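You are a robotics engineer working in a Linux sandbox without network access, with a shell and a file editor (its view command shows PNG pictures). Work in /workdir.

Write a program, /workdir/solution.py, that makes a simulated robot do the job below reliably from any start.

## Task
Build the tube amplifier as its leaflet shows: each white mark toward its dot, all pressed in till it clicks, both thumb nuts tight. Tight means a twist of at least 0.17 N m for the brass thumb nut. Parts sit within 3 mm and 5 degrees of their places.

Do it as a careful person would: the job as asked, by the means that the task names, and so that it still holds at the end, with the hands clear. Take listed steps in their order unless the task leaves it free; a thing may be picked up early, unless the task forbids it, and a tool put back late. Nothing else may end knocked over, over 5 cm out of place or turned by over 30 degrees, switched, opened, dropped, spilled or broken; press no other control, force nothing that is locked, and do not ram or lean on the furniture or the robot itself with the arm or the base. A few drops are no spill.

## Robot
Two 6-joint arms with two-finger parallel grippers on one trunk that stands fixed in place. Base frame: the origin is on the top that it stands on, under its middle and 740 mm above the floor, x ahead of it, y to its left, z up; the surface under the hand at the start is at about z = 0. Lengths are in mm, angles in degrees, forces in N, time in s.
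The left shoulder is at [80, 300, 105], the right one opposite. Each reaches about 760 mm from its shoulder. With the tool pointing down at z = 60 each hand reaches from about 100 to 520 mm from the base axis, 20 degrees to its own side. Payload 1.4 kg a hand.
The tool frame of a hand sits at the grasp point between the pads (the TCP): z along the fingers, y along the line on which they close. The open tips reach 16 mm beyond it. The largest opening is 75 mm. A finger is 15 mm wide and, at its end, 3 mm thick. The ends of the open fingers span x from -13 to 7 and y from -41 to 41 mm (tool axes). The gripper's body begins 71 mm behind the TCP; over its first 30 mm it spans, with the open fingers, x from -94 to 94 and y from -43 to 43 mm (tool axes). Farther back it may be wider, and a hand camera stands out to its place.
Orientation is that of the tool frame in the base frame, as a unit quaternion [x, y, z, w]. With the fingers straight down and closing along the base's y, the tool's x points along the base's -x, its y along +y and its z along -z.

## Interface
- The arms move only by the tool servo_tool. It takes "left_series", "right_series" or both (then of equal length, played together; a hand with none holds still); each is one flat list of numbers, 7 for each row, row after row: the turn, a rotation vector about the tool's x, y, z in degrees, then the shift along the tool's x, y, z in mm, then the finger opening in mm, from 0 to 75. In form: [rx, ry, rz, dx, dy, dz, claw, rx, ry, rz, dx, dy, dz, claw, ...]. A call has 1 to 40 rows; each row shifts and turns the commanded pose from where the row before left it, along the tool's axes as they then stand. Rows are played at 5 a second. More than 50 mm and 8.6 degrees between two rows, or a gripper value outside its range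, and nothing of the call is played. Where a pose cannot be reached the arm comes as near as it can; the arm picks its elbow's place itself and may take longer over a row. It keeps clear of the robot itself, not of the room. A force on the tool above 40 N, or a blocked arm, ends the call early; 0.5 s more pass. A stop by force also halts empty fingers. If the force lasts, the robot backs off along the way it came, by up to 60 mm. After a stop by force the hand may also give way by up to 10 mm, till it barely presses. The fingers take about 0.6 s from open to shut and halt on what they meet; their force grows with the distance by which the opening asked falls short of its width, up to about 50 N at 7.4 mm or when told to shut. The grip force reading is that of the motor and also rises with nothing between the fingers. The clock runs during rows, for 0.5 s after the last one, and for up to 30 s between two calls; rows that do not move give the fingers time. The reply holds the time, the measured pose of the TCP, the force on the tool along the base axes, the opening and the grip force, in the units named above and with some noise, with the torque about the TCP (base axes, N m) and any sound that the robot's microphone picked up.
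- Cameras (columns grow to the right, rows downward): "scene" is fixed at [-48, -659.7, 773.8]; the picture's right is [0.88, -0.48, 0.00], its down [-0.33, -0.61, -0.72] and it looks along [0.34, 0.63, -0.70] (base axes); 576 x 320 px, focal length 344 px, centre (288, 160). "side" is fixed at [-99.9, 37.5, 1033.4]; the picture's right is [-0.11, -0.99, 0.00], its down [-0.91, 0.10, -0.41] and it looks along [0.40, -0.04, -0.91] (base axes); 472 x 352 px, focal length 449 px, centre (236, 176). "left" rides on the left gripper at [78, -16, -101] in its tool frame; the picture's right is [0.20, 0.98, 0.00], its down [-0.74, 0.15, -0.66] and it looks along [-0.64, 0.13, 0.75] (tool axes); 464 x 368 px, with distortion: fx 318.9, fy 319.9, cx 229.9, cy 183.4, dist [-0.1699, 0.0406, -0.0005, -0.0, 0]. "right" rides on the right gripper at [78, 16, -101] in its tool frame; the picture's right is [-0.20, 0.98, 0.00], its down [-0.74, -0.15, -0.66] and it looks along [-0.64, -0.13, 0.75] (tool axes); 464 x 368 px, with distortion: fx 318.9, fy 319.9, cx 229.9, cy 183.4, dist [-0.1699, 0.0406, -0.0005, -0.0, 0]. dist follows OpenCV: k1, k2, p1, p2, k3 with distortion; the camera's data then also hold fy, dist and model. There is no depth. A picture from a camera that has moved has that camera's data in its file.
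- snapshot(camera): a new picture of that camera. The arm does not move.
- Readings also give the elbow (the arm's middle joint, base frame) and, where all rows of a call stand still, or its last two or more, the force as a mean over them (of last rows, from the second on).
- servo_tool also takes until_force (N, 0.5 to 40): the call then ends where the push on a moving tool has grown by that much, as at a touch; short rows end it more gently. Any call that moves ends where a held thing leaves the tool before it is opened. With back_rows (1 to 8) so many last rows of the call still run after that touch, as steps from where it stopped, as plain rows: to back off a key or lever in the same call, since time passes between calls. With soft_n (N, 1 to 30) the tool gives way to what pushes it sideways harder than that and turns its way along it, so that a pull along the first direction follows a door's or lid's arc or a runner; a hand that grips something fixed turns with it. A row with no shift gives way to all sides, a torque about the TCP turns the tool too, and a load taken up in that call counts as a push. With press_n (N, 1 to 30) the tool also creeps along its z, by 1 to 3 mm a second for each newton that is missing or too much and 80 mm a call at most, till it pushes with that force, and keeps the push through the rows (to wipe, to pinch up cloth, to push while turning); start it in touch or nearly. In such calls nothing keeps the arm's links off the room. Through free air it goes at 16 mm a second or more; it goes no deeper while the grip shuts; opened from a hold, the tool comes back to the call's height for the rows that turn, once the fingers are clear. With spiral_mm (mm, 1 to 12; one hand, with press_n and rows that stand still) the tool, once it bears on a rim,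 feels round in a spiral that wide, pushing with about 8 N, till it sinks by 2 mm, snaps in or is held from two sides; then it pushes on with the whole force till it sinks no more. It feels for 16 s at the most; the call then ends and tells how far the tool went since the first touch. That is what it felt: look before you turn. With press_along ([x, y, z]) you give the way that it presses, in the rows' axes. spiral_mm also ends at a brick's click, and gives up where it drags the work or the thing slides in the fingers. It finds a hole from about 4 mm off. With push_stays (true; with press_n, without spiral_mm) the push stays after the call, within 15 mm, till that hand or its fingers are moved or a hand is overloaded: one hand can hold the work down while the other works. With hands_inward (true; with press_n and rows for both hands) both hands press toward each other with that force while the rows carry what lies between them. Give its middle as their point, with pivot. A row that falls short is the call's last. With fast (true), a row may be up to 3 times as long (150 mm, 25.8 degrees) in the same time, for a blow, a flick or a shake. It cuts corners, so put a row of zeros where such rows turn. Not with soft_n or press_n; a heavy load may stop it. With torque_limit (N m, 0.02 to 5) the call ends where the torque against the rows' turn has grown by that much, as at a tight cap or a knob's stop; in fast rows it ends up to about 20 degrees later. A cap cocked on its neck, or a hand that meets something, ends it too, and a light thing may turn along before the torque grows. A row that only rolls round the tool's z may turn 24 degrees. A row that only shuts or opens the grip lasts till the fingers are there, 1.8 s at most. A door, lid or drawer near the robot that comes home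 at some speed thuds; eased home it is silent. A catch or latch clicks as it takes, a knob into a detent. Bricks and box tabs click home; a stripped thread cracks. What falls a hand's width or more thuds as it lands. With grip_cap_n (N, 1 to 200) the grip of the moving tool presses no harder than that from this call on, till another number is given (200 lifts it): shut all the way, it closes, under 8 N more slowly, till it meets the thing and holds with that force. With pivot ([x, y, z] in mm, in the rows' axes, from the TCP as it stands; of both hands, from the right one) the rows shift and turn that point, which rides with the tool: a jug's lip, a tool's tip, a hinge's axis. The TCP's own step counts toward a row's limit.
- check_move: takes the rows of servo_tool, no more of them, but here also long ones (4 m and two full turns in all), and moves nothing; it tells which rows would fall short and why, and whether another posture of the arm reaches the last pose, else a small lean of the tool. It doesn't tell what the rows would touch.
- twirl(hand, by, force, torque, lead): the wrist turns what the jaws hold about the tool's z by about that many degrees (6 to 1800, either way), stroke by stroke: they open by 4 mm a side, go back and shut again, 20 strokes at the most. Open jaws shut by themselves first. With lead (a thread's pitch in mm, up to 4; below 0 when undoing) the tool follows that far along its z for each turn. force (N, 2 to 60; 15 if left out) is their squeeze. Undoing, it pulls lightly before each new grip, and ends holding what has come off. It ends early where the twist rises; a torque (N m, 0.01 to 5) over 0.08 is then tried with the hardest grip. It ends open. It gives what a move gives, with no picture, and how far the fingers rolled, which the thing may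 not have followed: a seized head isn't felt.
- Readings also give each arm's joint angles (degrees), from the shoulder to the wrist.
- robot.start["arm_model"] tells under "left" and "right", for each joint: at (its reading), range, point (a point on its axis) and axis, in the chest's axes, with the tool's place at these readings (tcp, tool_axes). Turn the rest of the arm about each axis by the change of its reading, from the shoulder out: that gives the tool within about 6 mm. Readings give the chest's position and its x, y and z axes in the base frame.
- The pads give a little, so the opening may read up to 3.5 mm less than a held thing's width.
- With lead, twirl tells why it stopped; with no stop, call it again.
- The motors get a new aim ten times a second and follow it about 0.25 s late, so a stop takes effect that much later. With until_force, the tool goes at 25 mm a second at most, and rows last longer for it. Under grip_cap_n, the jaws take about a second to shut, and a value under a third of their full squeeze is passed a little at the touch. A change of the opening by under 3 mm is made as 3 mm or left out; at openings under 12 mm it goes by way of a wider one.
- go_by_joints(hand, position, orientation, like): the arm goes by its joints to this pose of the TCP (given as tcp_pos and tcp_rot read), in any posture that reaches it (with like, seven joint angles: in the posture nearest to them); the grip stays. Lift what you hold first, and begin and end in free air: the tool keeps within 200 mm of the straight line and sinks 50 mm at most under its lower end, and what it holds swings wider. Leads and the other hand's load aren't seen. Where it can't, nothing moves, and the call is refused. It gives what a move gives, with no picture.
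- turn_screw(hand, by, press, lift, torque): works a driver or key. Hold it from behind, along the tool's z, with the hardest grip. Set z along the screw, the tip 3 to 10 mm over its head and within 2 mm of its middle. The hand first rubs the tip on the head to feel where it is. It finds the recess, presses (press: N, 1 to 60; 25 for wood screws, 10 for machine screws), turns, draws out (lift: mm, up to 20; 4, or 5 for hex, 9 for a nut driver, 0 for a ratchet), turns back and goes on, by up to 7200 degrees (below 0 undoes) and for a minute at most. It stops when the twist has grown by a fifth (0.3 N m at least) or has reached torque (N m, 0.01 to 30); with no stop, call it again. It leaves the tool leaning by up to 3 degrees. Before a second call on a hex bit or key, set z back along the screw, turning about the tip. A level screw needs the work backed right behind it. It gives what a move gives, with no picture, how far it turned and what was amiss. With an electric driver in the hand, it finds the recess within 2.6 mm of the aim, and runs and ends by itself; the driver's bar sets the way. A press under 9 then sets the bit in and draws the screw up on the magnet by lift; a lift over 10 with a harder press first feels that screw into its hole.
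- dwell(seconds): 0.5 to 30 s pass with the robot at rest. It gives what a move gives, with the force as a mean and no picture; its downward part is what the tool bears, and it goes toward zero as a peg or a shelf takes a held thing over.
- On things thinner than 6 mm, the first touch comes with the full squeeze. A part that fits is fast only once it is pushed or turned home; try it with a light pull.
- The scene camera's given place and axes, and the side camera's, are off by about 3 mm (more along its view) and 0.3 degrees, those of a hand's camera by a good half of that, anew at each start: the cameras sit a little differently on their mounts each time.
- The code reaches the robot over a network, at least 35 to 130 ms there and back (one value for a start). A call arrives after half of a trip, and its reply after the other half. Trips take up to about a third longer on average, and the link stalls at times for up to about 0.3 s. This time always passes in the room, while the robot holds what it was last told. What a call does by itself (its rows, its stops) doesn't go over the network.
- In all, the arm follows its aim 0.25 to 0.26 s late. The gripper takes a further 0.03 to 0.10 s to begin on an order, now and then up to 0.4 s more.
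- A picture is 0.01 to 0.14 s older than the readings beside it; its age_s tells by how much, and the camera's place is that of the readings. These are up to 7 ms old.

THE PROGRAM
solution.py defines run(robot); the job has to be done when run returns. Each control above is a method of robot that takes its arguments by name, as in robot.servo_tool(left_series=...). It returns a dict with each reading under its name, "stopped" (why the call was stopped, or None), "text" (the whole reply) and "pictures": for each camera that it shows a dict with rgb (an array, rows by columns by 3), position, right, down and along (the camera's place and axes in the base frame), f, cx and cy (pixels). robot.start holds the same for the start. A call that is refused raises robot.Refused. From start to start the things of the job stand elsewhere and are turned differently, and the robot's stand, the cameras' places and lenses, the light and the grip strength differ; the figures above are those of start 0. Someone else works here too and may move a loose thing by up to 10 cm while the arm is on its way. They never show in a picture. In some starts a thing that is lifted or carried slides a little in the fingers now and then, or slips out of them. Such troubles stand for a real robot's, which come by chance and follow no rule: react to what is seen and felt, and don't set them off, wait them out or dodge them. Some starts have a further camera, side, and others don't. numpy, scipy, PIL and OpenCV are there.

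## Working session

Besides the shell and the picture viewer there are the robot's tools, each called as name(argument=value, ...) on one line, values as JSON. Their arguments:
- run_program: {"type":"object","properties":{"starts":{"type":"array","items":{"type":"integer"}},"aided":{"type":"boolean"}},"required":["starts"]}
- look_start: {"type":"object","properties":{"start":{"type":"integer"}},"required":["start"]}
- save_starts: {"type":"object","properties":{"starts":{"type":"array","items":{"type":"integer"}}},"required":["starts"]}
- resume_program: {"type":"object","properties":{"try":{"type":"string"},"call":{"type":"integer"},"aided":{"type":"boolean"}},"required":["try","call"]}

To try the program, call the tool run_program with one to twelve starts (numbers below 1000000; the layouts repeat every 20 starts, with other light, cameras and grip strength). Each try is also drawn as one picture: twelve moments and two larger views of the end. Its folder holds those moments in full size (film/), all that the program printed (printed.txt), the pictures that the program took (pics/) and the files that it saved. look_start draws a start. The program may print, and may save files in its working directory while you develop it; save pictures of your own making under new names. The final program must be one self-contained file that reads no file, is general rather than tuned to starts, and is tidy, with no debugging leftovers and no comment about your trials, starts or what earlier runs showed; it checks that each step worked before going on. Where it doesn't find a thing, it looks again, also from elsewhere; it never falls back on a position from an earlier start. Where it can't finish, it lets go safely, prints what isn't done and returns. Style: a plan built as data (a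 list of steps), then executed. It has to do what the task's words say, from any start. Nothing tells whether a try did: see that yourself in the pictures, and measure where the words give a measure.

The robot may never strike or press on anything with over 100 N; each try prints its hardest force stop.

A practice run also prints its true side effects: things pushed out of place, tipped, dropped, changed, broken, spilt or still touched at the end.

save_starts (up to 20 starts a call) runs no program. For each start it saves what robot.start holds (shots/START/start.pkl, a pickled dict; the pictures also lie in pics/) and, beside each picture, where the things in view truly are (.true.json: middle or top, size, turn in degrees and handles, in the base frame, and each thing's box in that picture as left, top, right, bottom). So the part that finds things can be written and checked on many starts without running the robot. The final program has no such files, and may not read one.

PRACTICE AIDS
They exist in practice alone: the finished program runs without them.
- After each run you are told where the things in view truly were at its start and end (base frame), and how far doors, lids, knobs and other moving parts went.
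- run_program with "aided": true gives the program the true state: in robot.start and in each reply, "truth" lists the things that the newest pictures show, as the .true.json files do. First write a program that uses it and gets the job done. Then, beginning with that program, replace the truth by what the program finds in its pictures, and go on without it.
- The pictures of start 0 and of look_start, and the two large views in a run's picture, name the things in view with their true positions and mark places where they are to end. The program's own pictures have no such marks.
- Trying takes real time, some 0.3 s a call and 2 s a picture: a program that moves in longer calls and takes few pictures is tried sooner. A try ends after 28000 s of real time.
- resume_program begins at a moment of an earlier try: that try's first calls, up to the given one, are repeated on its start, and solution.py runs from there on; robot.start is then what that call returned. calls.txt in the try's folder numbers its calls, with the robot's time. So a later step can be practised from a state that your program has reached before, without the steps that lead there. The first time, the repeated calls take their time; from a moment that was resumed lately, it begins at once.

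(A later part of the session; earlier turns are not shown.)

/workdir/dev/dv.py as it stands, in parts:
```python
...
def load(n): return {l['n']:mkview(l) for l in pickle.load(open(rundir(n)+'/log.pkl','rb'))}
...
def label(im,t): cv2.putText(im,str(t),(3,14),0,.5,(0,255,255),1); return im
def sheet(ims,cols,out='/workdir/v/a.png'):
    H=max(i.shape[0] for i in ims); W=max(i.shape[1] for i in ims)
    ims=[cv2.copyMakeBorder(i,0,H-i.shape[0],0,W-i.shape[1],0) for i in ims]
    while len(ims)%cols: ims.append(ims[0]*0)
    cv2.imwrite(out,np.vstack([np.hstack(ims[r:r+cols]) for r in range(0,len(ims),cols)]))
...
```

```bash
cd /workdir && sed -n 288,382p src/h_hands.py; cat src/g_bench.py
```

```text
        flat = self.ground(seen.middle[None])[0] + UP * kind.resting(fall)
        rests = abs(tilt - fall) < 8 + 6 * bool(kind.solids) and seen.middle[2] < flat[2] + 5
        part.pose = toppled(kind, flat, seen.heading, fall) if rests else seen.pose
        way = self.way_up(part) or self.make_room(part)
        self.pick(way)
        self.set_down(way.arm, way.goal)
        if way.part is part and tilt_of(way.goal) < 45:
            foot = self.ground(way.goal[None, :3, 3])[0]
            part.pose = upright(foot + UP * part.kind.spigot, yaw_of(way.goal))

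    def find_mark(self, part):
        """Looks round a part for its mark; one that does not show is taken to be at its back."""
        for aside in (0, 60, -60):
            for view in self.looks(self.arm_at(part.place), [part.middle], aside):
                if self.sight_part(view, part, 15) and part.turned:
                    return
        part.pose = upright(part.place, yaw_of(self.chassis) + 180)

    def fetch(self, slot, rise, least_lean=6):
        """Takes a part for a slot, after standing it up, turning or moving it if need be."""
        goal = (self.on_chassis(*slot.place, slot.seat), rise, least_lean)
        for _ in range(10):
            fallen = [part for part in self.standing()
                      if part.lying and (part.kind is slot.kind or part.middle[2] > DECK_Z)]
            if fallen:
                self.stand_up(fallen[0])
                continue
            parts = self.parts_for(slot)
            if slot.kind.marked and not parts[0].turned:
                self.find_mark(parts[0])
            ready = [part for part in parts
                     if not slot.kind.marked or part.turned and abs(self.askew(part.pose)) < 40]
            for part in ready:
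                way = self.best_way(part, *goal)
                if way.arm:
                    self.pick(way)
                    return way
            self.restage(parts[0], *goal)
        raise Trouble("no %s can be made ready" % slot.kind.name)

    def sight_part(self, view, part, reach):
        """Brings a loose part's pose up to date, if it shows within reach of its place."""
        pillars = self.pillars(part)
        if part.lying:
            seen = fit_fallen(view, part.kind, part.pose, pillars, 0.7)
            say('  seen', view.n, round(seen.merit, 2))
            if seen.merit > 0.4:
                middle = view.at_height(view.pixels(seen.middle), part.middle[2])
                heading = (part if part.overturned else seen).heading
                part.pose = toppled(part.kind, middle, heading, tilt_of(part.pose))
            return seen.merit > 0.4
        found = (search(view, part.kind, part.place, reach, pillars, 4)
                 or search(view, part.kind.plain, part.place, min(6, reach), pillars, 4))
        for seen in found[:1]:
            spin = 0.0 if seen.turned else yaw_of(part.pose) - yaw_of(seen.pose)
            part.pose = upright(seen.place, yaw_of(seen.pose) + spin)
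            part.turned |= seen.turned
            say('  seen', view.n, round(seen.merit, 2))
        return bool(found)

    def check_neighbours(self, view, part):
        """Makes sure that the loose parts that show round this one are where they were."""
        for other in self.standing(part):
            pillars = self.pillars(other)
            if (not other.fitted and not other.lying and other.kind is not BAR
                    and np.linalg.norm(other.place - part.place) < 130
                    and share_in_view(view, other, pillars) >= 0.8
                    and not search(view, other.kind.plain, other.place, 6, pillars, 4)):
                self.miss(other)
                raise Trouble("a %s is not where it was" % other.kind.name)

    def pick(self, way):
        """Takes a part and lifts it clear."""
        arm, part = way.arm, way.part
        kind, planned = part.kind, part.pose
        levels = [planned[2, 3]] if part.lying else kind.levels
        lowest = min(levels, key=lambda level: abs(level - planned[2, 3])) - 2.0

        def over(rise):
            pose = shifted(part.spun(way.spin), UP * (rise + max(0.0, lowest - part.place[2])))
            return pose @ way.grasp @ frame((0, -arm.middle, 0))

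        say(kind.name, arm.name, round(way.cost, 1), 'yaw', round(yaw_of(part.pose @ way.grasp)), round(yaw_of(way.goal @ way.grasp)), 'lean', round(lean_of(way.grasp)), part.place)
        self.give_room(arm)
        arm.claw, high = min(arm.OPEN, kind.width + 24), over(part.overhang + 25)
        places = [high[:3, 3] - turn(UP * yaw_of(high))[:, 0] * back for back in (30, 15, 0)]
        before = within_reach(arm, places, yaw_of(high), lean_of(high), (5.0, 2.5))
        self.attempted = over(0)
        self.travel(arm, over(35) if before is None else before)
        for rise, reach in ((20, 15), (0, 6)):
            view = arm.look()
            if not self.sight_part(view, part, reach):
                self.miss(part)
                raise Trouble("the %s is not where it was" % kind.name)
            if rise:
# ---------------------------------------------------------------- what is on the bench

# Places in the chassis' frame (y to the arm's own side), yaws and leans of calibrating looks.
CALIBRATING_LOOKS = [((-95, 20, 110), 0, 10), ((-55, 10, 105), -50, 14), ((-30, 20, 110), 20, 20),
                     ((-115, 100, 90), -30, 4), ((-125, 200, 130), -45, 10),
                     ((-60, 245, 110), -65, 18)]
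# Places in the chassis' frame at which the arms look for parts, with the headings of these looks,
# and further ones for lost parts.
SURVEY_SPOTS = [(-30, 340, 0), (-10, 330, -35), (-10, 250, -35), (-50, 260, 0), (-140, 220, 0),
                (-150, 40, 0)]
FURTHER_SPOTS = [(-250, 90, 0), (-210, 190, -20), (0, 80, 0), (60, 430, 20)]


class Bench:
    """The arms, and what is known of the chassis and the parts."""

    def __init__(self, robot):
        self.link = Link(robot)
        self.arms = {hand: Arm(self.link, hand) for hand in HANDS}
        self.chassis, self.parts = None, []
        # The parts as they were first seen, and those that have since gone astray.
        self.layout, self.missed = [], []
        self.doubted = False
        self.asides = itertools.cycle((0, 30, -20, 15, -40, 50))

    def on_chassis(self, x, y, z=0.0):
        return self.chassis @ upright((x, y, z))

    def from_chassis(self, place):
        return carry(inverse(self.chassis), place)

    def standing(self, *ignored):
        held = [arm.part for arm in self.arms.values()]
        return [part for part in self.parts if part not in ignored and part not in held]

    def loose(self, kind):
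        return [part for part in self.parts if part.kind is kind and not part.fitted]

    def beneath(self, pose):
        return [part for part in self.standing()
                if np.linalg.norm((part.place - pose[:3, 3])[:2]) < 12]

    def lacking(self, kind):
        return KIT[kind] - sum(part.kind is kind for part in self.parts)

    def things(self, *ignored):
        """The robot, the chassis, the stand behind it and the parts, as obstacles."""
        spot = self.on_chassis
        astray = any(part.place[2] > DECK_Z - 4 and not part.fitted for part in ignored)
        blocks = [block(frame((-170, 0, 0)), 500, half=(200, 150)), block(np.eye(4), 70, 55),
                  *(block(frame(arm.base), 110, 50) for arm in self.arms.values()),
                  block(spot(-2, 0), DECK_Z + (-1 if astray else 4), half=(97, 173)),
                  block(spot(400, 0), 500, half=(210, 2000))]
        for places, radius, top in ((SOCKETS, SOCKET_R, SOCKET_Z), (COLLARS, COLLAR_R, COLLAR_Z),
                                    (SHAFTS, SHAFT_R, SHAFT_Z), (POSTS, POST_R, POST_Z),
                                    (POSTS, STUD_R, STUD_Z)):
            blocks += [block(spot(*place), DECK_Z + top, radius) for place in places]
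        rests = [block(part.pose @ frame((0, y, 0)), BAR.stands, half=(30, 4))
                 for part in self.layout if part.kind is BAR for y in (-100, 100)]
        return blocks + rests + [part.block for part in self.standing(*ignored)]

    def racks(self):
        holes = [part.place for part in self.layout if part.kind.racked]
        holes = self.from_chassis(np.reshape(holes, (-1, 3)))
        sides = [holes[holes[:, 1] * side > 0, :2] for side in (-1, 1)]
        return [block(self.on_chassis(*(side.min(0) + side.max(0)) / 2), RACK_Z,
                      half=np.ptp(side, axis=0) / 2 + 31) for side in sides if len(side)]

    def supports(self):
        """The table, the mat and the racks."""
        return [block(np.eye(4), 0.0, half=(2000, 2000)),
                block(self.on_chassis(-43, 0), MAT_Z, half=(149, 420))] + self.racks()

    def ground(self, places):
        """The points that lie beneath places, on the supports or on the chassis' sockets."""
        deck = block(self.on_chassis(-2, 0), DECK_Z + 8, half=(95, 171))
        aside, top = beside(places, self.supports() + [deck])
        return np.c_[places[:, :2], ((aside <= 0) * top).max(0)]

    def blocks(self, *ignored):
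        """All that a hand has to keep clear of on its way, also the parts not found yet."""
        unseen = [kind.stands + kind.height + 5 for kind in filter(self.lacking, KINDS)]
        floor = block(np.eye(4), max(unseen, default=MAT_Z), half=(2000, 2000))
        return self.things(*ignored) + self.racks() + [floor]

    def pillars(self, *ignored):
        """All that may hide something."""
        solids = [((0, y), 92, 0, DECK_Z - 2) for y in (-78, -26, 26, 78)]
        solids += [((x, y), 30, 0, DECK_Z - 2) for x in (-64, 60) for y in (-140, 140)]
        solids += [(post, POST_R - 1, DECK_Z, DECK_Z + POST_Z) for post in POSTS]
        return ([(*self.on_chassis(*place)[:2, 3], *size) for place, *size in solids]
                + [part.pillar for part in self.standing(*ignored)])

    def travel(self, arm, goal, *ignored):
        """Takes a hand, with what it holds, to a pose by a free way."""
        if goal is None:
            raise Trouble("a place is out of the %s arm's reach" % arm.name)
        arm.move(*route(arm, goal, hand_and_load(arm), self.blocks(*ignored)), rest=1)
        if arm.lag > 15:
            say('NOTE astray', arm.name, gap(arm.reading, arm.aim), arm.read('contact_force'))
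            if np.linalg.norm(arm.read("contact_force")) > 14:
                raise Stopped("something is in the %s hand's way" % arm.name)
            arm.aim = arm.reading
            arm.move(goal, rest=1)

    def draw_back(self, arm, rise):
        """Lifts a hand, leaning it more where it has to, or by less where it can't."""
        pose = arm.pose
        places = [pose[:3, 3] + UP * rise * share for share in (1.0, 0.7, 0.4, 0.2)]
        up = within_reach(arm, places, yaw_of(pose), lean_of(pose), (5.0, 2.0))
        if up is not None:
            arm.move(up, step=8, rest=1)

    def park(self, arm):
        if not arm.parked and self.chassis is not None:
            self.travel(arm, within_reach(arm, [arm.rest], 0, 12))

    def give_room(self, arm):
        for other in self.arms.values():
            if other is not arm:
                self.park(other)

    def arm_at(self, place):
        return self.arms["left" if self.from_chassis(place)[1] > 0 else "right"]

    def outlook(self, arm, point, heading, distance):
        """A free pose from which the camera sees a point, from about this heading and distance."""
        blocks, points, choices = self.blocks(), hand_points(arm, arm.OPEN), []
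        for aside, lean, further, lower in itertools.product(
                range(-90, 91, 15), range(0, 33, 8), (-30, 0, 30, 60, 100), (-8, 0, 7)):
            sight = turn([0, lower - 25, 0]) @ [0, 0.08 * arm.side, 1] * (distance + further)
            pose = tool_pose((0, 0, 0), heading + aside, lean)
            pose = shifted(pose, point - carry(pose, arm.lens[:3, 3] + sight))
            cost = abs(aside) + abs(further) / 2 + lean / 2 + 3 * abs(lower)
            choices.append((cost, len(choices), pose))
        return next((pose for _, _, pose in sorted(choices) if arm.chain.reaches(pose, 4.0)
                     and room_for(arm, pose, points, blocks) > 18), None)

    def looks(self, arm, points, aside=0.0):
        """Views of those points that an arm can find a place to look at."""
        self.give_room(arm)
        for point in points:
            pose = self.outlook(arm, point, yaw_of(self.chassis) + aside, 250)
            if pose is not None:
                arm.claw = arm.OPEN
                self.travel(arm, pose)
                yield arm.look()

    def first_sight(self, arm):
        """Looks round from high up till the chassis shows."""
        for y, yaw in ((50, -10), (150, -25), (-40, 0), (220, 0), (100, 15)):
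            pose = within_reach(arm, [(245, arm.side * y, 220)], arm.side * yaw, 12)
            if pose is not None:
                arm.move(pose, rest=1)
                view = arm.look()
                fit = find_chassis(view)
                if fit:
                    return view, inverse(view.pose) @ fit.pose
        raise Trouble("the chassis is not to be seen")

    def calibrate(self):
        """Finds the chassis, and learns from it how each arm's readings err."""
        for arm in self.arms.values():
            if self.chassis is None:
                way = (within_reach(arm, [place], 0, lean)
                       for place, lean in ((arm.pose[:3, 3] + (-25, 0, 50), 8), (arm.rest, 12)))
                arm.move(*(pose for pose in way if pose is not None))
            self.park(arm)
        sightings = []
        for arm in self.arms.values():
            sightings.append(self.first_sight(arm))
            for (x, y, z), yaw, lean in CALIBRATING_LOOKS:
                self.chassis, _ = calibrate(self.arms, sightings)
                pose = within_reach(arm, [self.on_chassis(x, arm.side * y, z)[:3, 3]],
                                    yaw_of(self.chassis) + arm.side * yaw, lean)
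                if pose is None:
                    continue
                self.travel(arm, pose)
                view = arm.look()
                fit = find_chassis(view) or track_chassis(view, self.chassis, 3.0)
                if fit:
                    sightings.append((view, inverse(view.pose) @ fit.pose))
            self.park(arm)
        self.chassis, agreeing = calibrate(self.arms, sightings)
        say(self.chassis[:3, 3], yaw_of(self.chassis), agreeing, *[a.chain.errors for a in self.arms.values()])
        if min(map(agreeing.count, HANDS)) < 4:
            raise Trouble("the views of the chassis do not agree")

    def follow_chassis(self):
        """Looks for the chassis anew, and takes it and all that is fitted to be where it shows."""
        for arm in self.arms.values():
            for view in self.looks(arm, [self.on_chassis(-30, 20 * arm.side)[:3, 3]]):
                fit = track_chassis(view, self.chassis, 2.0, self.pillars()) or find_chassis(view)
                if fit:
                    moved = upright([*fit.pose[:2, 3], DECK_Z], yaw_of(fit.pose))
                    say('NOTE chassis', gap(self.chassis, moved))
                    for part in self.parts:
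                        if part.fitted:
                            part.pose = moved @ inverse(self.chassis) @ part.pose
                    self.chassis = moved
                    return

    def is_free(self, part):
        """Whether a part could be here, given all else that is known."""
        kind, middle = part.kind, part.middle[None]
        underside = middle[0, 2] - (kind.girth if part.lying else kind.height / 2)
        aside, top = beside(middle, self.things(part))
        return (underside < self.ground(middle)[0, 2] + 32
                and not ((aside < 0.6 * kind.girth) & (top > underside + 8)).any())

    def standing_in(self, views, kind, level, near, spread):
        """The parts of a kind, other than the known ones, that these views show on a level."""
        seen, known = [], [part.pillar for part in self.standing() if part.kind is kind]
        for view in views:
            centre = view.at_height(view.centre * [1, 0.65], level) if near is None else near
            reach = 240 if near is None else 130
            found = search(view, kind, np.r_[centre[:2], level], reach, self.pillars())
            seen += [part for part in found if self.is_free(part)
                     and not hidden(view.eye, 1.3 * part.middle - 0.3 * view.eye, known)]
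        return [replace(part, merit=sum(other.merit - 0.45 for other in seen
                                        if np.linalg.norm(other.place - part.place) < spread))
                for part in apart(seen)]

    def lying_in(self, views, kind, near):
        """The parts of a kind that these views show lying."""
        places = carry(self.chassis, grid((-330, 175), (-540, 540), (0, 0), spacing=2.5))
        if near is not None:
            places = places[np.linalg.norm((places - near)[:, :2], axis=1) < 200]
        return filter(self.is_free, search_fallen(views, kind, self.ground(places), self.pillars()))

    def look_closely(self, part):
        """A fallen part as close looks from three sides have it; None if it does not show."""
        kind, pillars = part.kind, self.pillars(part)
        along = part.heading - yaw_of(self.chassis) if part.lying and not part.overturned else 0
        views = [view for aside in (0, 50, -50) for view in self.looks(
            self.arm_at(part.middle), [part.middle], wrap(2 * (along + aside)) / 2)]
        floor = self.ground(part.middle + grid((-25, 25), (-25, 25), (0, 0), spacing=2.5))
        seen = [confirm_fallen(views, guess, pillars) for guess in (part, part.reversed)]
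        seen += search_fallen(views, kind, floor, pillars)[:1]
        say('NOTE fallen', kind.name, len(views), [(other.middle.round().tolist(), round(bearing(other.pose[:3, 2])), round(tilt_of(other.pose)), round(float(other.merit), 2)) for other in [part] + seen])
        seen = max(seen, key=lambda other: other.merit)
        if seen.merit <= 0.17 * len(views) or not (seen.lying or kind.solids):
            return None
        if part.lying and not seen.lying:
            x, y, z = self.ground(seen.middle[None])[0]
            return Part(kind, upright((x, y, min(z, DECK_Z))))
        return seen if seen.lying else part

    def take_stock(self, views, kind, anyhow, near=None):
        """Adds the lacking parts of a kind that these views show as laid out, or else anyhow.

        A squat part looks much the same when it is upside down, so it gets a close look.
        """
        found = [replace(part, merit=part.merit - 0.1 * (level != kind.stands))
                 for level in (kind.levels if anyhow else [kind.stands])
                 for part in self.standing_in(views, kind, level, near, 4 if anyhow else 7)]
        if anyhow and kind is not BAR:
            found += [replace(part, merit=part.merit - 0.35)
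                      for part in self.lying_in(views, kind, near)]
        found = sorted(apart(found), key=lambda part: -part.merit - 0.35 * part.lying)
        say('  stock', kind.name, [(part.middle.round().tolist(), round(tilt_of(part.pose)), round(float(part.merit), 2)) for part in found[:4]])
        for part in found[:self.lacking(kind) + 3]:
            if self.lacking(kind) and part.merit > (-0.34 if part.lying else 0.2):
                doubtful = part.lying or anyhow and kind.solids
                self.parts += filter(None, [self.look_closely(part) if doubtful else part])

    def survey(self):
        """Looks over the bench, from one side after the other, while any part is lacking."""
        for _ in range(3):
            if not any(map(self.lacking, KINDS)):
                break
            aside, again, views = next(self.asides), bool(self.parts), []
            for arm in self.arms.values():
                for x, y, heading in SURVEY_SPOTS + FURTHER_SPOTS * again:
                    spot = self.on_chassis(x, arm.side * y, -30)[:3, 3]
                    views += self.looks(arm, [spot], arm.side * (heading + aside))
            for kind in filter(self.lacking, KINDS):
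                self.take_stock(views, kind, again)
            say('NOTE survey', aside, [kind.name for kind in filter(self.lacking, KINDS)])
        if not self.layout:
            self.layout = [replace(part) for part in self.parts
                           if abs(part.place[2] - part.kind.stands) < 6 and not part.lying]

    def miss(self, part):
        """Notes that a part is not where it was."""
        self.parts.remove(part)
        self.missed.append(part)

    def gather(self):
        """Looks for the parts that have gone astray: round where they were, then everywhere."""
        while self.missed:
            part, views = self.missed[-1], []
            for shift, aside in (((0, 0), 25), ((-50, 0), -25), ((30, 60), 0), ((30, -60), 0)):
                if self.lacking(part.kind):
                    point = np.r_[part.place[:2] + shift, RACK_Z]
                    views += self.looks(self.arm_at(part.place), [point], aside)
                    if len(views) > 1:
                        self.take_stock(views, part.kind, True, part.place)
            say('NOTE gathered', part.kind.name, part.place, self.lacking(part.kind), self.parts[-1].place)
            self.missed.pop()
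        self.survey()
```

```bash
cd /workdir && for d in runs/053_*; do echo $d; grep -E "RESULT|TROUBLE|STOP|home|shield" $d/out.txt | cut -c1-170; done; cat src/j_nuts.py | sed -n 130,193p
```

```text
runs/053_start5800
[57]   stock shield [([265.0, 199.0, 36.0], 0, 1.79), ([267.0, -333.0, 35.0], 0, 1.53), ([265.0, 274.0, 36.0], 0, 0.99)]
[59] TROUBLE fit the right small tube a transformer is not where it was
[99] RESULT right small tube ['heard: snap']
[135] RESULT left small tube ['heard: snap']
[169] RESULT middle small tube ['heard: snap']
[171] == state shield 0
[171] shield left 1.8 yaw 0 -20 lean 10 [265.4 273.9   9.1]
[215] RESULT left shield 273 ['heard: snap']
[218]   home 218 0.97 [-0.  -0.   0.4  0.  -0.   0. ]
[218] == state shield 1
[218] shield left 3.7 yaw 0 -60 lean 14 [264.7 198.8   9.7]
[266]   STOP stopped in row 3 (left hand): the force on the tool passed its limit at 40 N (the readings are from after the stop); the commanded pose is now the measured o
[266] RESULT middle shield 198 []
[269]   home 269 0.95 [ 0.1 -0.5 -0.8  0.2  0.2  0. ]
[295] RESULT pushed middle shield []
[296]   home 296 0.95 [-0.  -0.1 -0.1  0.1 -0.1  0. ]
[296] == state shield 2
[296] shield right 2.3 yaw -10 10 lean 10 [ 267.1 -332.9    8.7]
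[345] RESULT right shield -333 []
[348]   home 348 0.84 [ 0.5 -0.1 -0.1 -0.   0.1  0. ]
[373]   STOP stopped in row 3 (right hand): the force on the tool passed its limit at 40 N (the readings are from after the stop); the commanded pose is now the measured 
[375] RESULT pushed right shield []
[376]   home 376 0.84 [0.2 0.  0.4 0.2 0.  0. ]
runs/053_start5801
[57]   stock shield [([266.0, 199.0, 35.0], 0, 2.46), ([266.0, -334.0, 35.0], 0, 1.47), ([266.0, 273.0, 36.0], 0, 1.08)]
[89] RESULT right small tube ['heard: snap']
[125] RESULT left small tube ['heard: snap']
[158] RESULT middle small tube ['heard: snap']
[160] == state shield 0
[160] shield left 1.4 yaw 0 -60 lean 10 [265.9 273.2   9.1]
[205] RESULT left shield 273 ['heard: snap']
[208]   home 208 0.95 [-0.  -0.   0.1  0.1  0.1 -0. ]
[208] == state shield 1
[208] shield right 1.8 yaw 0 0 lean 14 [ 266.2 -334.3    8.4]
[256] RESULT middle shield -333 ['heard: snap']
[259]   home 259 0.9 [-0.1 -0.   0.6 -0.  -0.2  0. ]
[259] == state shield 2
[259] shield left 6.8 yaw 0 -40 lean 18 [266.3 199.2   8.2]
[302] RESULT right shield 198 ['heard: snap']
[305]   home 305 0.97 [-0.1  0.   0.3 -0.1 -0.1  0. ]
runs/053_start5802
[57]   stock shield [([270.0, 201.0, 36.0], 0, 1.79), ([263.0, -330.0, 35.0], 0, 1.24), ([272.0, 276.0, 35.0], 0, 1.0)]
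[94] RESULT right small tube ['heard: snap']
[128] RESULT left small tube ['heard: snap']
[163] RESULT middle small tube ['heard: snap']
[165] == state shield 2
[165] shield right 1.2 yaw -1 -31 lean 14 [ 263.4 -330.     8.2]
[216] RESULT right shield -333 []
[219]   home 219 0.96 [ 0.2 -0.6  0.   0.   0.   0. ]
[245] RESULT pushed right shield []
[246]   home 246 0.9 [ 0.3 -0.5 -0.1  0.1  0.   0. ]
[246] == state shield 1
[246] shield left 2.6 yaw -1 -11 lean 14 [271.5 276.    8.7]
[296] RESULT middle shield 273 []
[299]   home 299 0.96 [ 0.4 -0.  -0.2  0.1  0.1  0. ]
[324] RESULT pushed middle shield []
[325]   home 325 0.92 [0.4 0.  0.1 0.  0.  0. ]
[325] == state shield 0
[325] shield left 2.3 yaw -1 -11 lean 10 [269.9 200.6   9.6]
[378] RESULT left shield 198 []
[381]   home 381 0.88 [0.3 0.3 0.  0.  0.  0. ]
[406] RESULT pushed left shield []
[407]   home 407 0.9 [ 0.4  0.2 -0.1 -0.1  0.1 -0. ]
runs/053_start5803
[57]   stock shield [([259.0, 190.0, 36.0], 0, 1.96), ([262.0, -341.0, 35.0], 0, 1.42), ([257.0, 264.0, 36.0], 0, 1.04)]
[89] RESULT right small tube ['heard: snap']
[128] RESULT left small tube ['heard: snap']
[162] RESULT middle small tube ['heard: snap']
[164] == state shield 2
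[164] shield left 6.5 yaw 0 -40 lean 18 [258.7 189.6   8.9]
[210] RESULT right shield 198 ['heard: snap']
[213]   home 213 0.93 [ 0.1 -0.   0.2 -0.1  0.  -0. ]
[213] == state shield 1
[213] shield right 1.7 yaw -10 60 lean 10 [ 262.  -341.5    8.4]
[258] RESULT middle shield -333 ['heard: snap']
[261]   home 261 0.89 [-0.2 -0.1  0.5 -0.   0.1  0. ]
[261] == state shield 0
[261] shield left 2.7 yaw 0 -10 lean 10 [257.4 263.9   9. ]
[308] RESULT left shield 273 ['heard: snap']
[311]   home 311 0.88 [-0.   0.1  0.4  0.2  0.   0. ]
        nut = self.part_in(slot)
        self.tighten(arm, nut, slot)
        arm.fingers(NUT.width + 16, 2)
        self.draw_back(arm, 25)
        view, post = arm.look(), self.on_chassis(*slot.place, POST_Z)
        self.sight_part(view, nut, 5)
        end = sight_end(arm, view, post, [3, 3, 1, 0.3, 0.3, 0.5], [nut.pillar])
        say('RESULT', slot, gap(home, nut.pose)[:3], gap(post if end is None else end, nut.pose)[:3] - UP * 5, nut_truth(nut.place))
        if gap(post if end is None else end, nut.pose)[2] > BAR.height + 3.5:
            raise Trouble("the %s has not come down on the bar" % slot)

    def release(self, arm):
        """Puts a held part back where it was; one that has gone into a slot stays there."""
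        part, pose = arm.part, arm.pose @ arm.hold
        for slot in self.slots:
            home = self.on_chassis(*slot.place, slot.seat)
            miss = gap(home, pose)
            depth = slot.rim + slot.over + 10 - miss[2]
            if slot.kind is not part.kind or np.linalg.norm(miss[:2]) > 6 or depth < 0:
                continue
            if part.kind is NUT and miss[2] < slot.rim + 2 and not arm.gives():
                arm.nudge(UP * -9, step=4)
                home = arm.pose @ arm.hold
            elif part.kind is NUT or miss[2] > slot.rim - 4:
                self.draw_back(arm, depth)
                break
            part.fitted = True
            return self.let_go(arm, home)
        return self.set_down(arm, part.pose)

    def recover(self):
        """Empties the hands and takes them up into free air."""
        self.shunned += [self.attempted] + [arm.pose for arm in self.arms.values()]
        for arm in self.arms.values():
            part = arm.part
            if part and not part.fills(arm.opening):
                pose, arm.part, arm.hold = arm.pose @ arm.hold, None, None
                if part in self.standing() and not part.fitted:
                    part.pose = pose
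                    self.miss(part)
        for arm in self.arms.values():
            if not arm.part and clearance(carry(arm.pose, hand_and_load(arm)), self.blocks()) < 15:
                arm.fingers(max(arm.opening + 12, arm.claw))
                self.draw_back(arm, 35)
        holding = [arm for arm in self.arms.values() if arm.part]
        if holding and holding[0].part.kind is BAR and holding[0].part.fitted:
            self.leave_bar(holding)
        elif holding and holding[0].part.kind is BAR:
            self.put_bar_back(holding[0].part, holding)
        elif holding:
            self.release(holding[0])

    def look_again(self):
        """Brings up to date what has turned out not to be where it was."""
        if self.doubted:
            self.follow_chassis()
            self.doubted = False
        self.gather()

    def withdraw(self):
        for arm in self.arms.values():
            self.park(arm)
```

View /workdir/start0/pics/000_side.png

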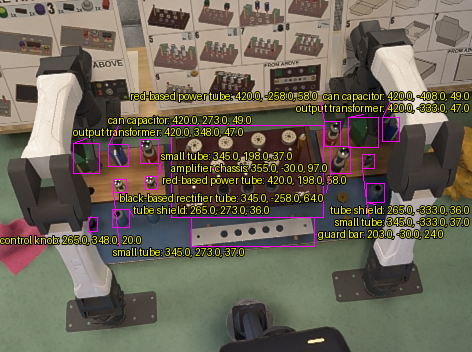

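```bash
cd /workdir && grep -n "class Part" -A62 src/e_parts.py; grep -E "^\[(26[0-6]|34[0-5]|37[0-5])\]" runs/053_start5800/out.txt | cut -c1-200 | grep -E "press|STOP" ; grep -E "seen|shield" runs/053_start5801/out.txt | tail -12; cat dev/hooks.py | head -80
```

```text
187:class Part:
188-    kind: Kind
189-    pose: np.ndarray
190-    merit: float = 0.0
191-    turned: bool = False            # whether its mark has been seen
192-    fitted: bool = False
193-
194-    @property
195-    def place(self):
196-        return self.pose[:3, 3]
197-
198-    @property
199-    def middle(self):
200-        return carry(self.pose, UP * self.kind.height / 2)
201-
202-    @property
203-    def lying(self):
204-        return tilt_of(self.pose) > 20
205-
206-    @property
207-    def heading(self):
208-        """Where its top has fallen to when it is lying."""
209-        return yaw_of(self.pose)
210-
211-    @property
212-    def overturned(self):
213-        return tilt_of(self.pose) > 150
214-
215-    @property
216-    def tumbled(self):
217-        """Whether it is squat and lies, so that the fingers can pinch it any way round."""
218-        return self.lying and bool(self.kind.solids)
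219-
220-    @property
221-    def model(self):
222-        """The kind whose outline it shows."""
223-        return self.kind.fallen if self.lying else self.kind
224-
225-    @property
226-    def reversed(self):
227-        """The same lying part, end for end."""
228-        pose = toppled(self.kind, self.middle, self.heading + 180, 180 - tilt_of(self.pose))
229-        return Part(self.kind, pose)
230-
231-    def spun(self, angle):
232-        """Its pose when it is turned about the upright through its middle."""
233-        return upright(self.middle, angle) @ frame(-self.middle) @ self.pose
234-
235-    @property
236-    def top(self):
237-        return self.middle[2] + (self.kind.resting(180 - tilt_of(self.pose)) if self.lying
238-                                 else self.kind.height / 2)
239-
240-    @property
241-    def overhang(self):
242-        """How far it rises above the fingers that hold it."""
243-        return self.top - carry(self.pose, UP * self.kind.grip)[2]
244-
245-    @property
246-    def pillar(self):
247-        return (*self.middle[:2], self.kind.radius, 2 * self.middle[2] - self.top, self.top)
248-
249-    @property
[260]   press 14 [ 0.1  1.7 -1.3  0.2  0.1  0.3] [ 1.  -2.  12.7] []
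[261]   press 18 [-0.3  1.6 -1.8  0.3  0.2  0.2] [-1.3  1.4 17.1] []
[262]   press 22 [-0.1  2.  -2.3  0.4  0.2  0.3] [ 1.3 -1.4 21.8] []
[263]   press 26 [-0.2  2.9 -3.2  0.6  0.2  0.3] [-1.4  0.8 22.3] []
[264]   press 30 [-1.   4.2 -7.3  1.1  0.6  0.3] [ 1.4 -2.6 27.5] []
[265]   press 34 [-0.6  4.2 -8.9  0.9  0.5  0.4] [ 0.  -1.5 32.3] []
[266]   STOP stopped in row 3 (left hand): the force on the tool passed its limit at 40 N (the readings are from after the stop); the commanded pose is now the measured one
[340]   press 22 [-0.3 -0.2 -0.4 -0.2  0.3 -0.1] [-0.9 -0.8 21.7] []
[341]   press 26 [-1.3 -1.8 -2.7 -0.5  0.5 -0.1] [ 0.   0.5 23.8] []
[342]   press 30 [-2.4 -1.8 -5.1 -0.8  0.8  0. ] [ 1.   0.3 27.9] []
[343]   press 34 [-1.6 -2.5 -6.3 -0.7  0.7  0.1] [ 0.4  0.2 31.9] []
[344]   press 38 [ -1.9  -2.9 -15.6  -1.    0.8   0.3] [ 0.6 -0.4 31.9] []
[370]   press 26 [-0.6 -2.2 -4.5 -0.4  0.   0.2] [-0.5 -0.2 26.1] []
[371]   press 30 [-1.4 -1.8 -5.4 -0.4 -0.   0.3] [ 0.7 -1.1 28.5] []
[372]   press 34 [-1.1 -2.  -5.5 -0.3 -0.1  0.2] [-0.3 -1.1 33.2] []
[373]   STOP stopped in row 3 (right hand): the force on the tool passed its limit at 40 N (the readings are from after the stop); the commanded pose is now the measured one
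[164]   seen 164 0.77
[205] RESULT left shield 273 ['heard: snap']
[208] == state shield 1
[208] shield right 1.8 yaw 0 0 lean 14 [ 266.2 -334.3    8.4]
[211]   seen 211 0.9
[213]   seen 213 0.9
[256] RESULT middle shield -333 ['heard: snap']
[259] == state shield 2
[259] shield left 6.8 yaw 0 -40 lean 18 [266.3 199.2   8.2]
[262]   seen 262 0.77
[264]   seen 264 0.84
[302] RESULT right shield 198 ['heard: snap']


# ---- development only
import pickle as _pickle, sys as _sys, time as _time, os as _os
np.set_printoptions(suppress=True, linewidth=220, precision=1)
_LOG = []; _JOINTS = []
_OUT = [None]; _R = [None]
def say(*a):
    if _OUT[0] is None: _OUT[0] = open('out.txt', 'w')
    print('[%d]' % _R[0].n, *a, file=_OUT[0], flush=True)
class _Robot:
    def __init__(s, r): s.r = r; s.start = r.start; s.Refused = r.Refused; s.n = 0; s.truth = r.start.get('truth'); s.calls = open('io.txt', 'w')
    def __getattr__(s, name):
        f = getattr(s.r, name)
        def call(**k):
            try: r = f(**k)
            except s.Refused as e: print('REFUSED', name, e, file=s.calls, flush=True); raise
            s.n += 1
            if r.get('truth'): s.truth = r['truth']
            hs = [h for h in HANDS if h + '_series' in k or k.get('hand') == h]
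            extra = [l for l in r['text'].split('\n') if not l.startswith(('left_', 'right_', 'chest', 't:', 'taken', 'left joints', 'right joints'))]
            for h in hs if name != 'check_move' else []:
                print(s.n, r['t'], name[:5], h, len(k.get(h + '_series', [])) // 7, {a: (np.round(np.array(b, float), 2).tolist()) for a, b in k.items() if 'series' not in a and a != 'hand'}, r[h + '_tcp_pos'], 'F', r[h + '_contact_force'], 'M', r[h + '_wrist_torque'], 'g', r[h + '_opening'], r[h + '_finger_force'], *extra, file=s.calls, flush=True)
            if not hs or name == 'check_move': print(s.n, name, k.get('camera', ''), *extra, file=s.calls, flush=True)
            return r
        return call
_look = Arm.look
def _look2(s):
    v = _look(s); v.n = _R[0].n
    b = _B[0]
    _LOG.append(dict(n=v.n, hand=v.hand, joints=v.joints, opening=v.opening, reading=v.reading, mount=v.mount, pose=v.pose.copy(), rgb=cv2.imencode('.png', v.rgb)[1], truth=_R[0].truth, notes=dict(chassis=b and b.chassis, hold=s.hold, held=s.part and s.part.kind.name, parts=b and [(p.kind.name, p.pose.copy(), p.fitted) for p in b.parts], where=_sys._getframe(1).f_code.co_name + '<' + _sys._getframe(2).f_code.co_name)))
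    v.log = _LOG[-1]['notes']
    return v
Arm.look = _look2
_play = Link.play
def _play2(s, aims, rest=0, **o):
    try: _play(s, aims, rest, **o)
    finally:
        for a, poses in aims.items():
            _JOINTS.append((_R[0].n, a.name, [p.copy() for p in poses], a.aim.copy(), a.joints, a.reading, a.part and a.part.kind.name, _sys._getframe(3).f_code.co_name))
Link.play = _play2
_B = [None]; _init = Bench.__init__
def _init2(s, r): _B[0] = s; _init(s, r)
Bench.__init__ = _init2
def _state(b):
    ix = lambda p: p and b.parts.index(p)
    return dict(bench={k: v for k, v in vars(b).items() if k not in ('link', 'arms', 'parts', 'missed', 'slots', 'layout', 'asides')}, racked=[dict(vars(p), kind=p.kind.name) for p in b.layout], parts=[dict(vars(p), kind=p.kind.name) for p in b.parts],
                arms={h: dict(aim=a.aim, claw=a.claw, lens=a.lens, hold=a.hold, more=dict(taken=a.taken, middle=a.middle, misplaced=a.misplaced), part=ix(a.part), errors=a.chain.errors) for h, a in b.arms.items()})
def save_state(b, tag=''):
    _os.makedirs('state', exist_ok=True); _pickle.dump(_state(b), open('state/%d.pkl' % _R[0].n, 'wb')); say('== state', tag)
PLAN = globals().get("PLAN")
def resumed(b):
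    if _R[0].start['t'] == 0: return 0
    run_, call = open('/workdir/dev/resume.txt').read().split()[:2]; load_state(b, run_, int(call))
    if any(a.part for a in b.arms.values()): b.recover()
    first = next(i for i, s in enumerate(PLAN) if s.slot and not b.part_in(s.slot))
    return first - (first > 2 and PLAN[first - 1].slot.kind is NUT and 'again' in open('/workdir/dev/resume.txt').read())
def on_trouble(b):
    save_state(b, 'trouble'); _R[0].snapshot(camera='scene')
    for a in b.arms.values():
        if np.linalg.norm(a.pose[:3, 3] - a.rest) > 30: a.look()
def load_state(b, run, call):
    import glob
    S = _pickle.load(open(glob.glob('/workdir/runs/%s/state/%d.pkl' % ('%03d_*' % run if isinstance(run, int) else run, call))[0], 'rb')); _R[0].n = call
    K = {k.name: k for k in globals().values() if isinstance(k, Kind)}
    vars(b).update(S['bench']); b.parts = [Part(**{k: v for k, v in dict(p, kind=K[p['kind']]).items() if k in Part.__dataclass_fields__}) for p in S['parts']]
    if 'racked' not in S: S['racked'] = [p for p in _pickle.load(open(sorted(glob.glob('/workdir/runs/%s/state/*.pkl' % run), key=lambda f: int(f.split('/')[-1][:-4]))[0], 'rb'))['parts'] if K[p['kind']].racked]
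    b.layout = [Part(**dict(p, kind=K[p['kind']])) for p in S['racked']]
    for h, a in b.arms.items():
        d = S['arms'][h]; vars(a).update(d.get('more', {})); a.aim, a.claw, a.lens, a.hold, a.chain.errors = d['aim'], d['claw'], d['lens'], d['hold'], d['errors']; a.part = None if d['part'] is None else b.parts[d['part']]
        if 'misplaced' not in d['more']:
            n = np.array([78, -16 * a.side, -101]); e = a.lens[:3, 3] - n; a.chain.errors[15:18] += e; a.lens[:3, 3] = n; a.misplaced = e * [-1, 1, -1]
_run = run
def run(robot):
    t0 = _time.time(); r = _R[0] = _Robot(robot)
    if 'left' not in r.start.get('pictures', {}) or 'right' not in r.start['pictures']:
        r.start = dict(r.start, pictures=_pickle.load(open('/workdir/shots/8/start.pkl', 'rb'))['pictures'])
    try: _run(r)
    except Exception:
        import traceback; say('CRASH', traceback.format_exc())
```

```bash
cd /workdir && ls runs/053_start5801/pics | tail -45 | tr '\n' ' '; cat dev/dv.py | head -70
```

```text
153_left.png 155_left.json 155_left.png 160_left.json 160_left.png 163_left.json 163_left.png 166_left.json 166_left.png 189_left.json 189_left.png 191_left.json 191_left.png 196_left.json 196_left.png 198_left.json 198_left.png 202_left.json 202_left.png 238_left.json 238_left.png 241_right.json 241_right.png 243_right.json 243_right.png 249_right.json 249_right.png 251_right.json 251_right.png 254_right.json 254_right.png 292_right.json 292_right.png 296_left.json 296_left.png 298_left.json 298_left.png 303_left.json 303_left.png 305_left.json 305_left.png 306_left.json 306_left.png 341_left.json 341_left.png import pickle, glob, sys, time
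from lib import *
import lib; lib.say=lambda *a:None
np.set_printoptions(suppress=True,linewidth=220,precision=2)
PIC=dict(f=318.9,fy=319.9,cx=229.9,cy=183.4,dist=[-0.1699,0.0406,-0.0005,0,0],right=[1,0,0],down=[0,1,0],along=[0,0,1],position=[0,0,0])
def rundir(n): return sorted(glob.glob('/workdir/runs/%03d_start%s'%(n if isinstance(n,tuple) else (int(n),'*'))))[0]
def pk(n,f): return pickle.load(open(rundir(n)+'/'+f+'.pkl','rb'))
def mkview(l):
    v=View(dict(PIC,rgb=l['rgb'] if l['rgb'].ndim==3 else cv2.imdecode(l['rgb'],1)))
    for k in('n','hand','joints','opening','reading','mount','pose','truth','notes'): setattr(v,k,l[k])
    return v
def load(n): return {l['n']:mkview(l) for l in pickle.load(open(rundir(n)+'/log.pkl','rb'))}
def big(v,s=2): return cv2.resize(np.ascontiguousarray(v.rgb[::-1,::-1,::-1]),None,fx=s,fy=s,interpolation=cv2.INTER_CUBIC)
def dots(im,px,col=(0,255,255),r=1):
    s=im.shape[1]/464
    for u in px: cv2.circle(im,(int(((463.5-u[0])*s-.5)*16),int(((367.5-u[1])*s-.5)*16)),int(16*r),col,-1,cv2.LINE_AA,4)
    return im
def label(im,t): cv2.putText(im,str(t),(3,14),0,.5,(0,255,255),1); return im
def sheet(ims,cols,out='/workdir/v/a.png'):
    H=max(i.shape[0] for i in ims); W=max(i.shape[1] for i in ims)
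    ims=[cv2.copyMakeBorder(i,0,H-i.shape[0],0,W-i.shape[1],0) for i in ims]
    while len(ims)%cols: ims.append(ims[0]*0)
    cv2.imwrite(out,np.vstack([np.hstack(ims[r:r+cols]) for r in range(0,len(ims),cols)]))
class FakeRobot:
    Refused=KeyError
    def __init__(s,n=0): s.start=pickle.load(open(f'/workdir/shots/{n}/start.pkl','rb'))
def shape_fit(items, outline, p0, free=None, reaches=(4,3,2,1.5,1.5), pose_spread=None, prior=None, verbose=True):
    """items: list of [view, pose, group]; outline(p, eye) -> Nx6 in thing frame; p0 dict. pose_spread: 6 sigmas per group (None = fixed)."""
    from scipy.optimize import least_squares
    p=dict(p0); free=list(free or p0); groups=sorted({it[2] for it in items}) if pose_spread is not None else []
    x=np.r_[[p[k] for k in free],np.zeros(6*len(groups))]; x0=x.copy()
    def unpack(x): return dict(p,**dict(zip(free,x))),{g:x[len(free)+6*i:len(free)+6*i+6] for i,g in enumerate(groups)}
    def shape(q,d,it):
        P=nudged(it[1],d[it[2]]) if groups else it[1]
        s=outline(q,carry(inverse(P),it[0].eye)); return carry(P,s[:,:3]),s[:,3:]@P[:3,:3].T
    for reach in reaches:
        q,d=unpack(x); obs=[]
        for it in items:
            v=it[0]; pts,tan=shape(q,d,it); seen=v.shows(v.pixels(pts))
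            if len(it)>3: seen&=~hidden(v.eye,pts,it[3])
            f,nrm,st=v.edges(pts,tan,reach); obs.append((f,nrm,np.clip(st-.3,0,1)*seen,pts))
        def res(x,raw=False):
            q,d=unpack(x); out=[]
            for it,(f,nrm,w,p0_) in zip(items,obs):
                pts=shape(q,d,it)[0]
                if len(pts)!=len(f): pts=p0_
                m=((it[0].pixels(pts)-f)*nrm).sum(1); c=.25*reach; out.append(m if raw else np.sign(m)*c*np.sqrt(np.log1p((m/c)**2)*w))
            if raw: return out
            pr=[(x[i]-x0[i])/(prior or {}).get(k,5) for i,k in enumerate(free)]
            return np.concatenate(out+[np.array(pr)*.3]+[d[g]/pose_spread*.3 for g in groups])
        r=least_squares(res,x,x_scale='jac',max_nfev=12); x=r.x
    q,d=unpack(x); raw=res(x,True); good=[(abs(m)<1)&(o[2]>.2) for m,o in zip(raw,obs)]
    cov=np.linalg.pinv(r.jac.T@r.jac)*.09
    if verbose: print({k:(round(float(q[k]),2),round(float(np.sqrt(cov[i,i])),2)) for i,k in enumerate(free)},'rms %.2f'%np.sqrt(np.mean(np.concatenate([m[g] for m,g in zip(raw,good)])**2)),'good %.2f'%(sum(g.sum() for g in good)/sum(len(g) for g in good)))
    return q,d,[shape(q,d,it)[0] for it in items],good
def crop(v,pts,good=None,size=300,pad=1.25,txt=None):
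    px=v.pixels(pts); c=(px.min(0)+px.max(0))/2; h=max(12,(px.max(0)-px.min(0)).max()*pad/2); s=size/2/h
    M=np.array([[-s,0,size/2+s*c[0]],[0,-s,size/2+s*c[1]]]); im=cv2.warpAffine(np.ascontiguousarray(v.rgb[...,::-1]),M,(size,size),flags=cv2.INTER_CUBIC)
    for i,u in enumerate(px@M[:,:2].T+M[:,2]):
        if good is not False: cv2.circle(im,(int(u[0]*16),int(u[1]*16)),20,(0,255,0) if good is None or good[i] else (255,0,255),-1,cv2.LINE_AA,4)
    return label(im,v.n if txt is None else txt)
def N(c,r,n,mid=0,half=180):
    t=np.radians(mid+half*(2*(np.arange(n)+.5)/n-1)); x,y=np.cos(t),np.sin(t); return np.c_[c[0]+r*x,c[1]+r*y,c[2]+0*t,-y,x,0*t]
def NR(e,c,r,n,half=80): return N(c,r,n,bearing(e[:2]-np.array(c[:2])),half)
def FR(e,c,r,n,half=80): return N(c,r,n,bearing(e[:2]-np.array(c[:2]))+180,half)
def L(a,b,n):
    a,b=np.array(a,float),np.array(b,float); return np.c_[a+(b-a)*((np.arange(n)+.5)/n)[:,None],np.tile((b-a)/np.linalg.norm(b-a),(n,1))]
def FL(e,c,r,lo,hi,n):
    c=np.array(c[:2],float); t=e[:2]-c; h=np.degrees(np.arccos(min(1,r/np.linalg.norm(t)))); S=[np.r_[c,0]+turn(UP*(bearing(t)+s*h))[:,0]*r for s in(-1,1)]
    return np.vstack([L(s+UP*lo,s+UP*hi,n) for s in S])
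```

```bash
cd /workdir && ./p <<'E'
V=load((53,5801))
ims=[]
for n in V:
    v=V[n]
    if n in (162,163,164,165,211,213,262,264): ims.append(label(big(v,1.3),n))
print([n for n in V if n>155])
sheet(ims,3)
E
```

```text
[162, 164, 169, 171, 174, 208, 211, 213, 218, 220, 223, 259, 262, 264, 269, 271, 272, 305]
```

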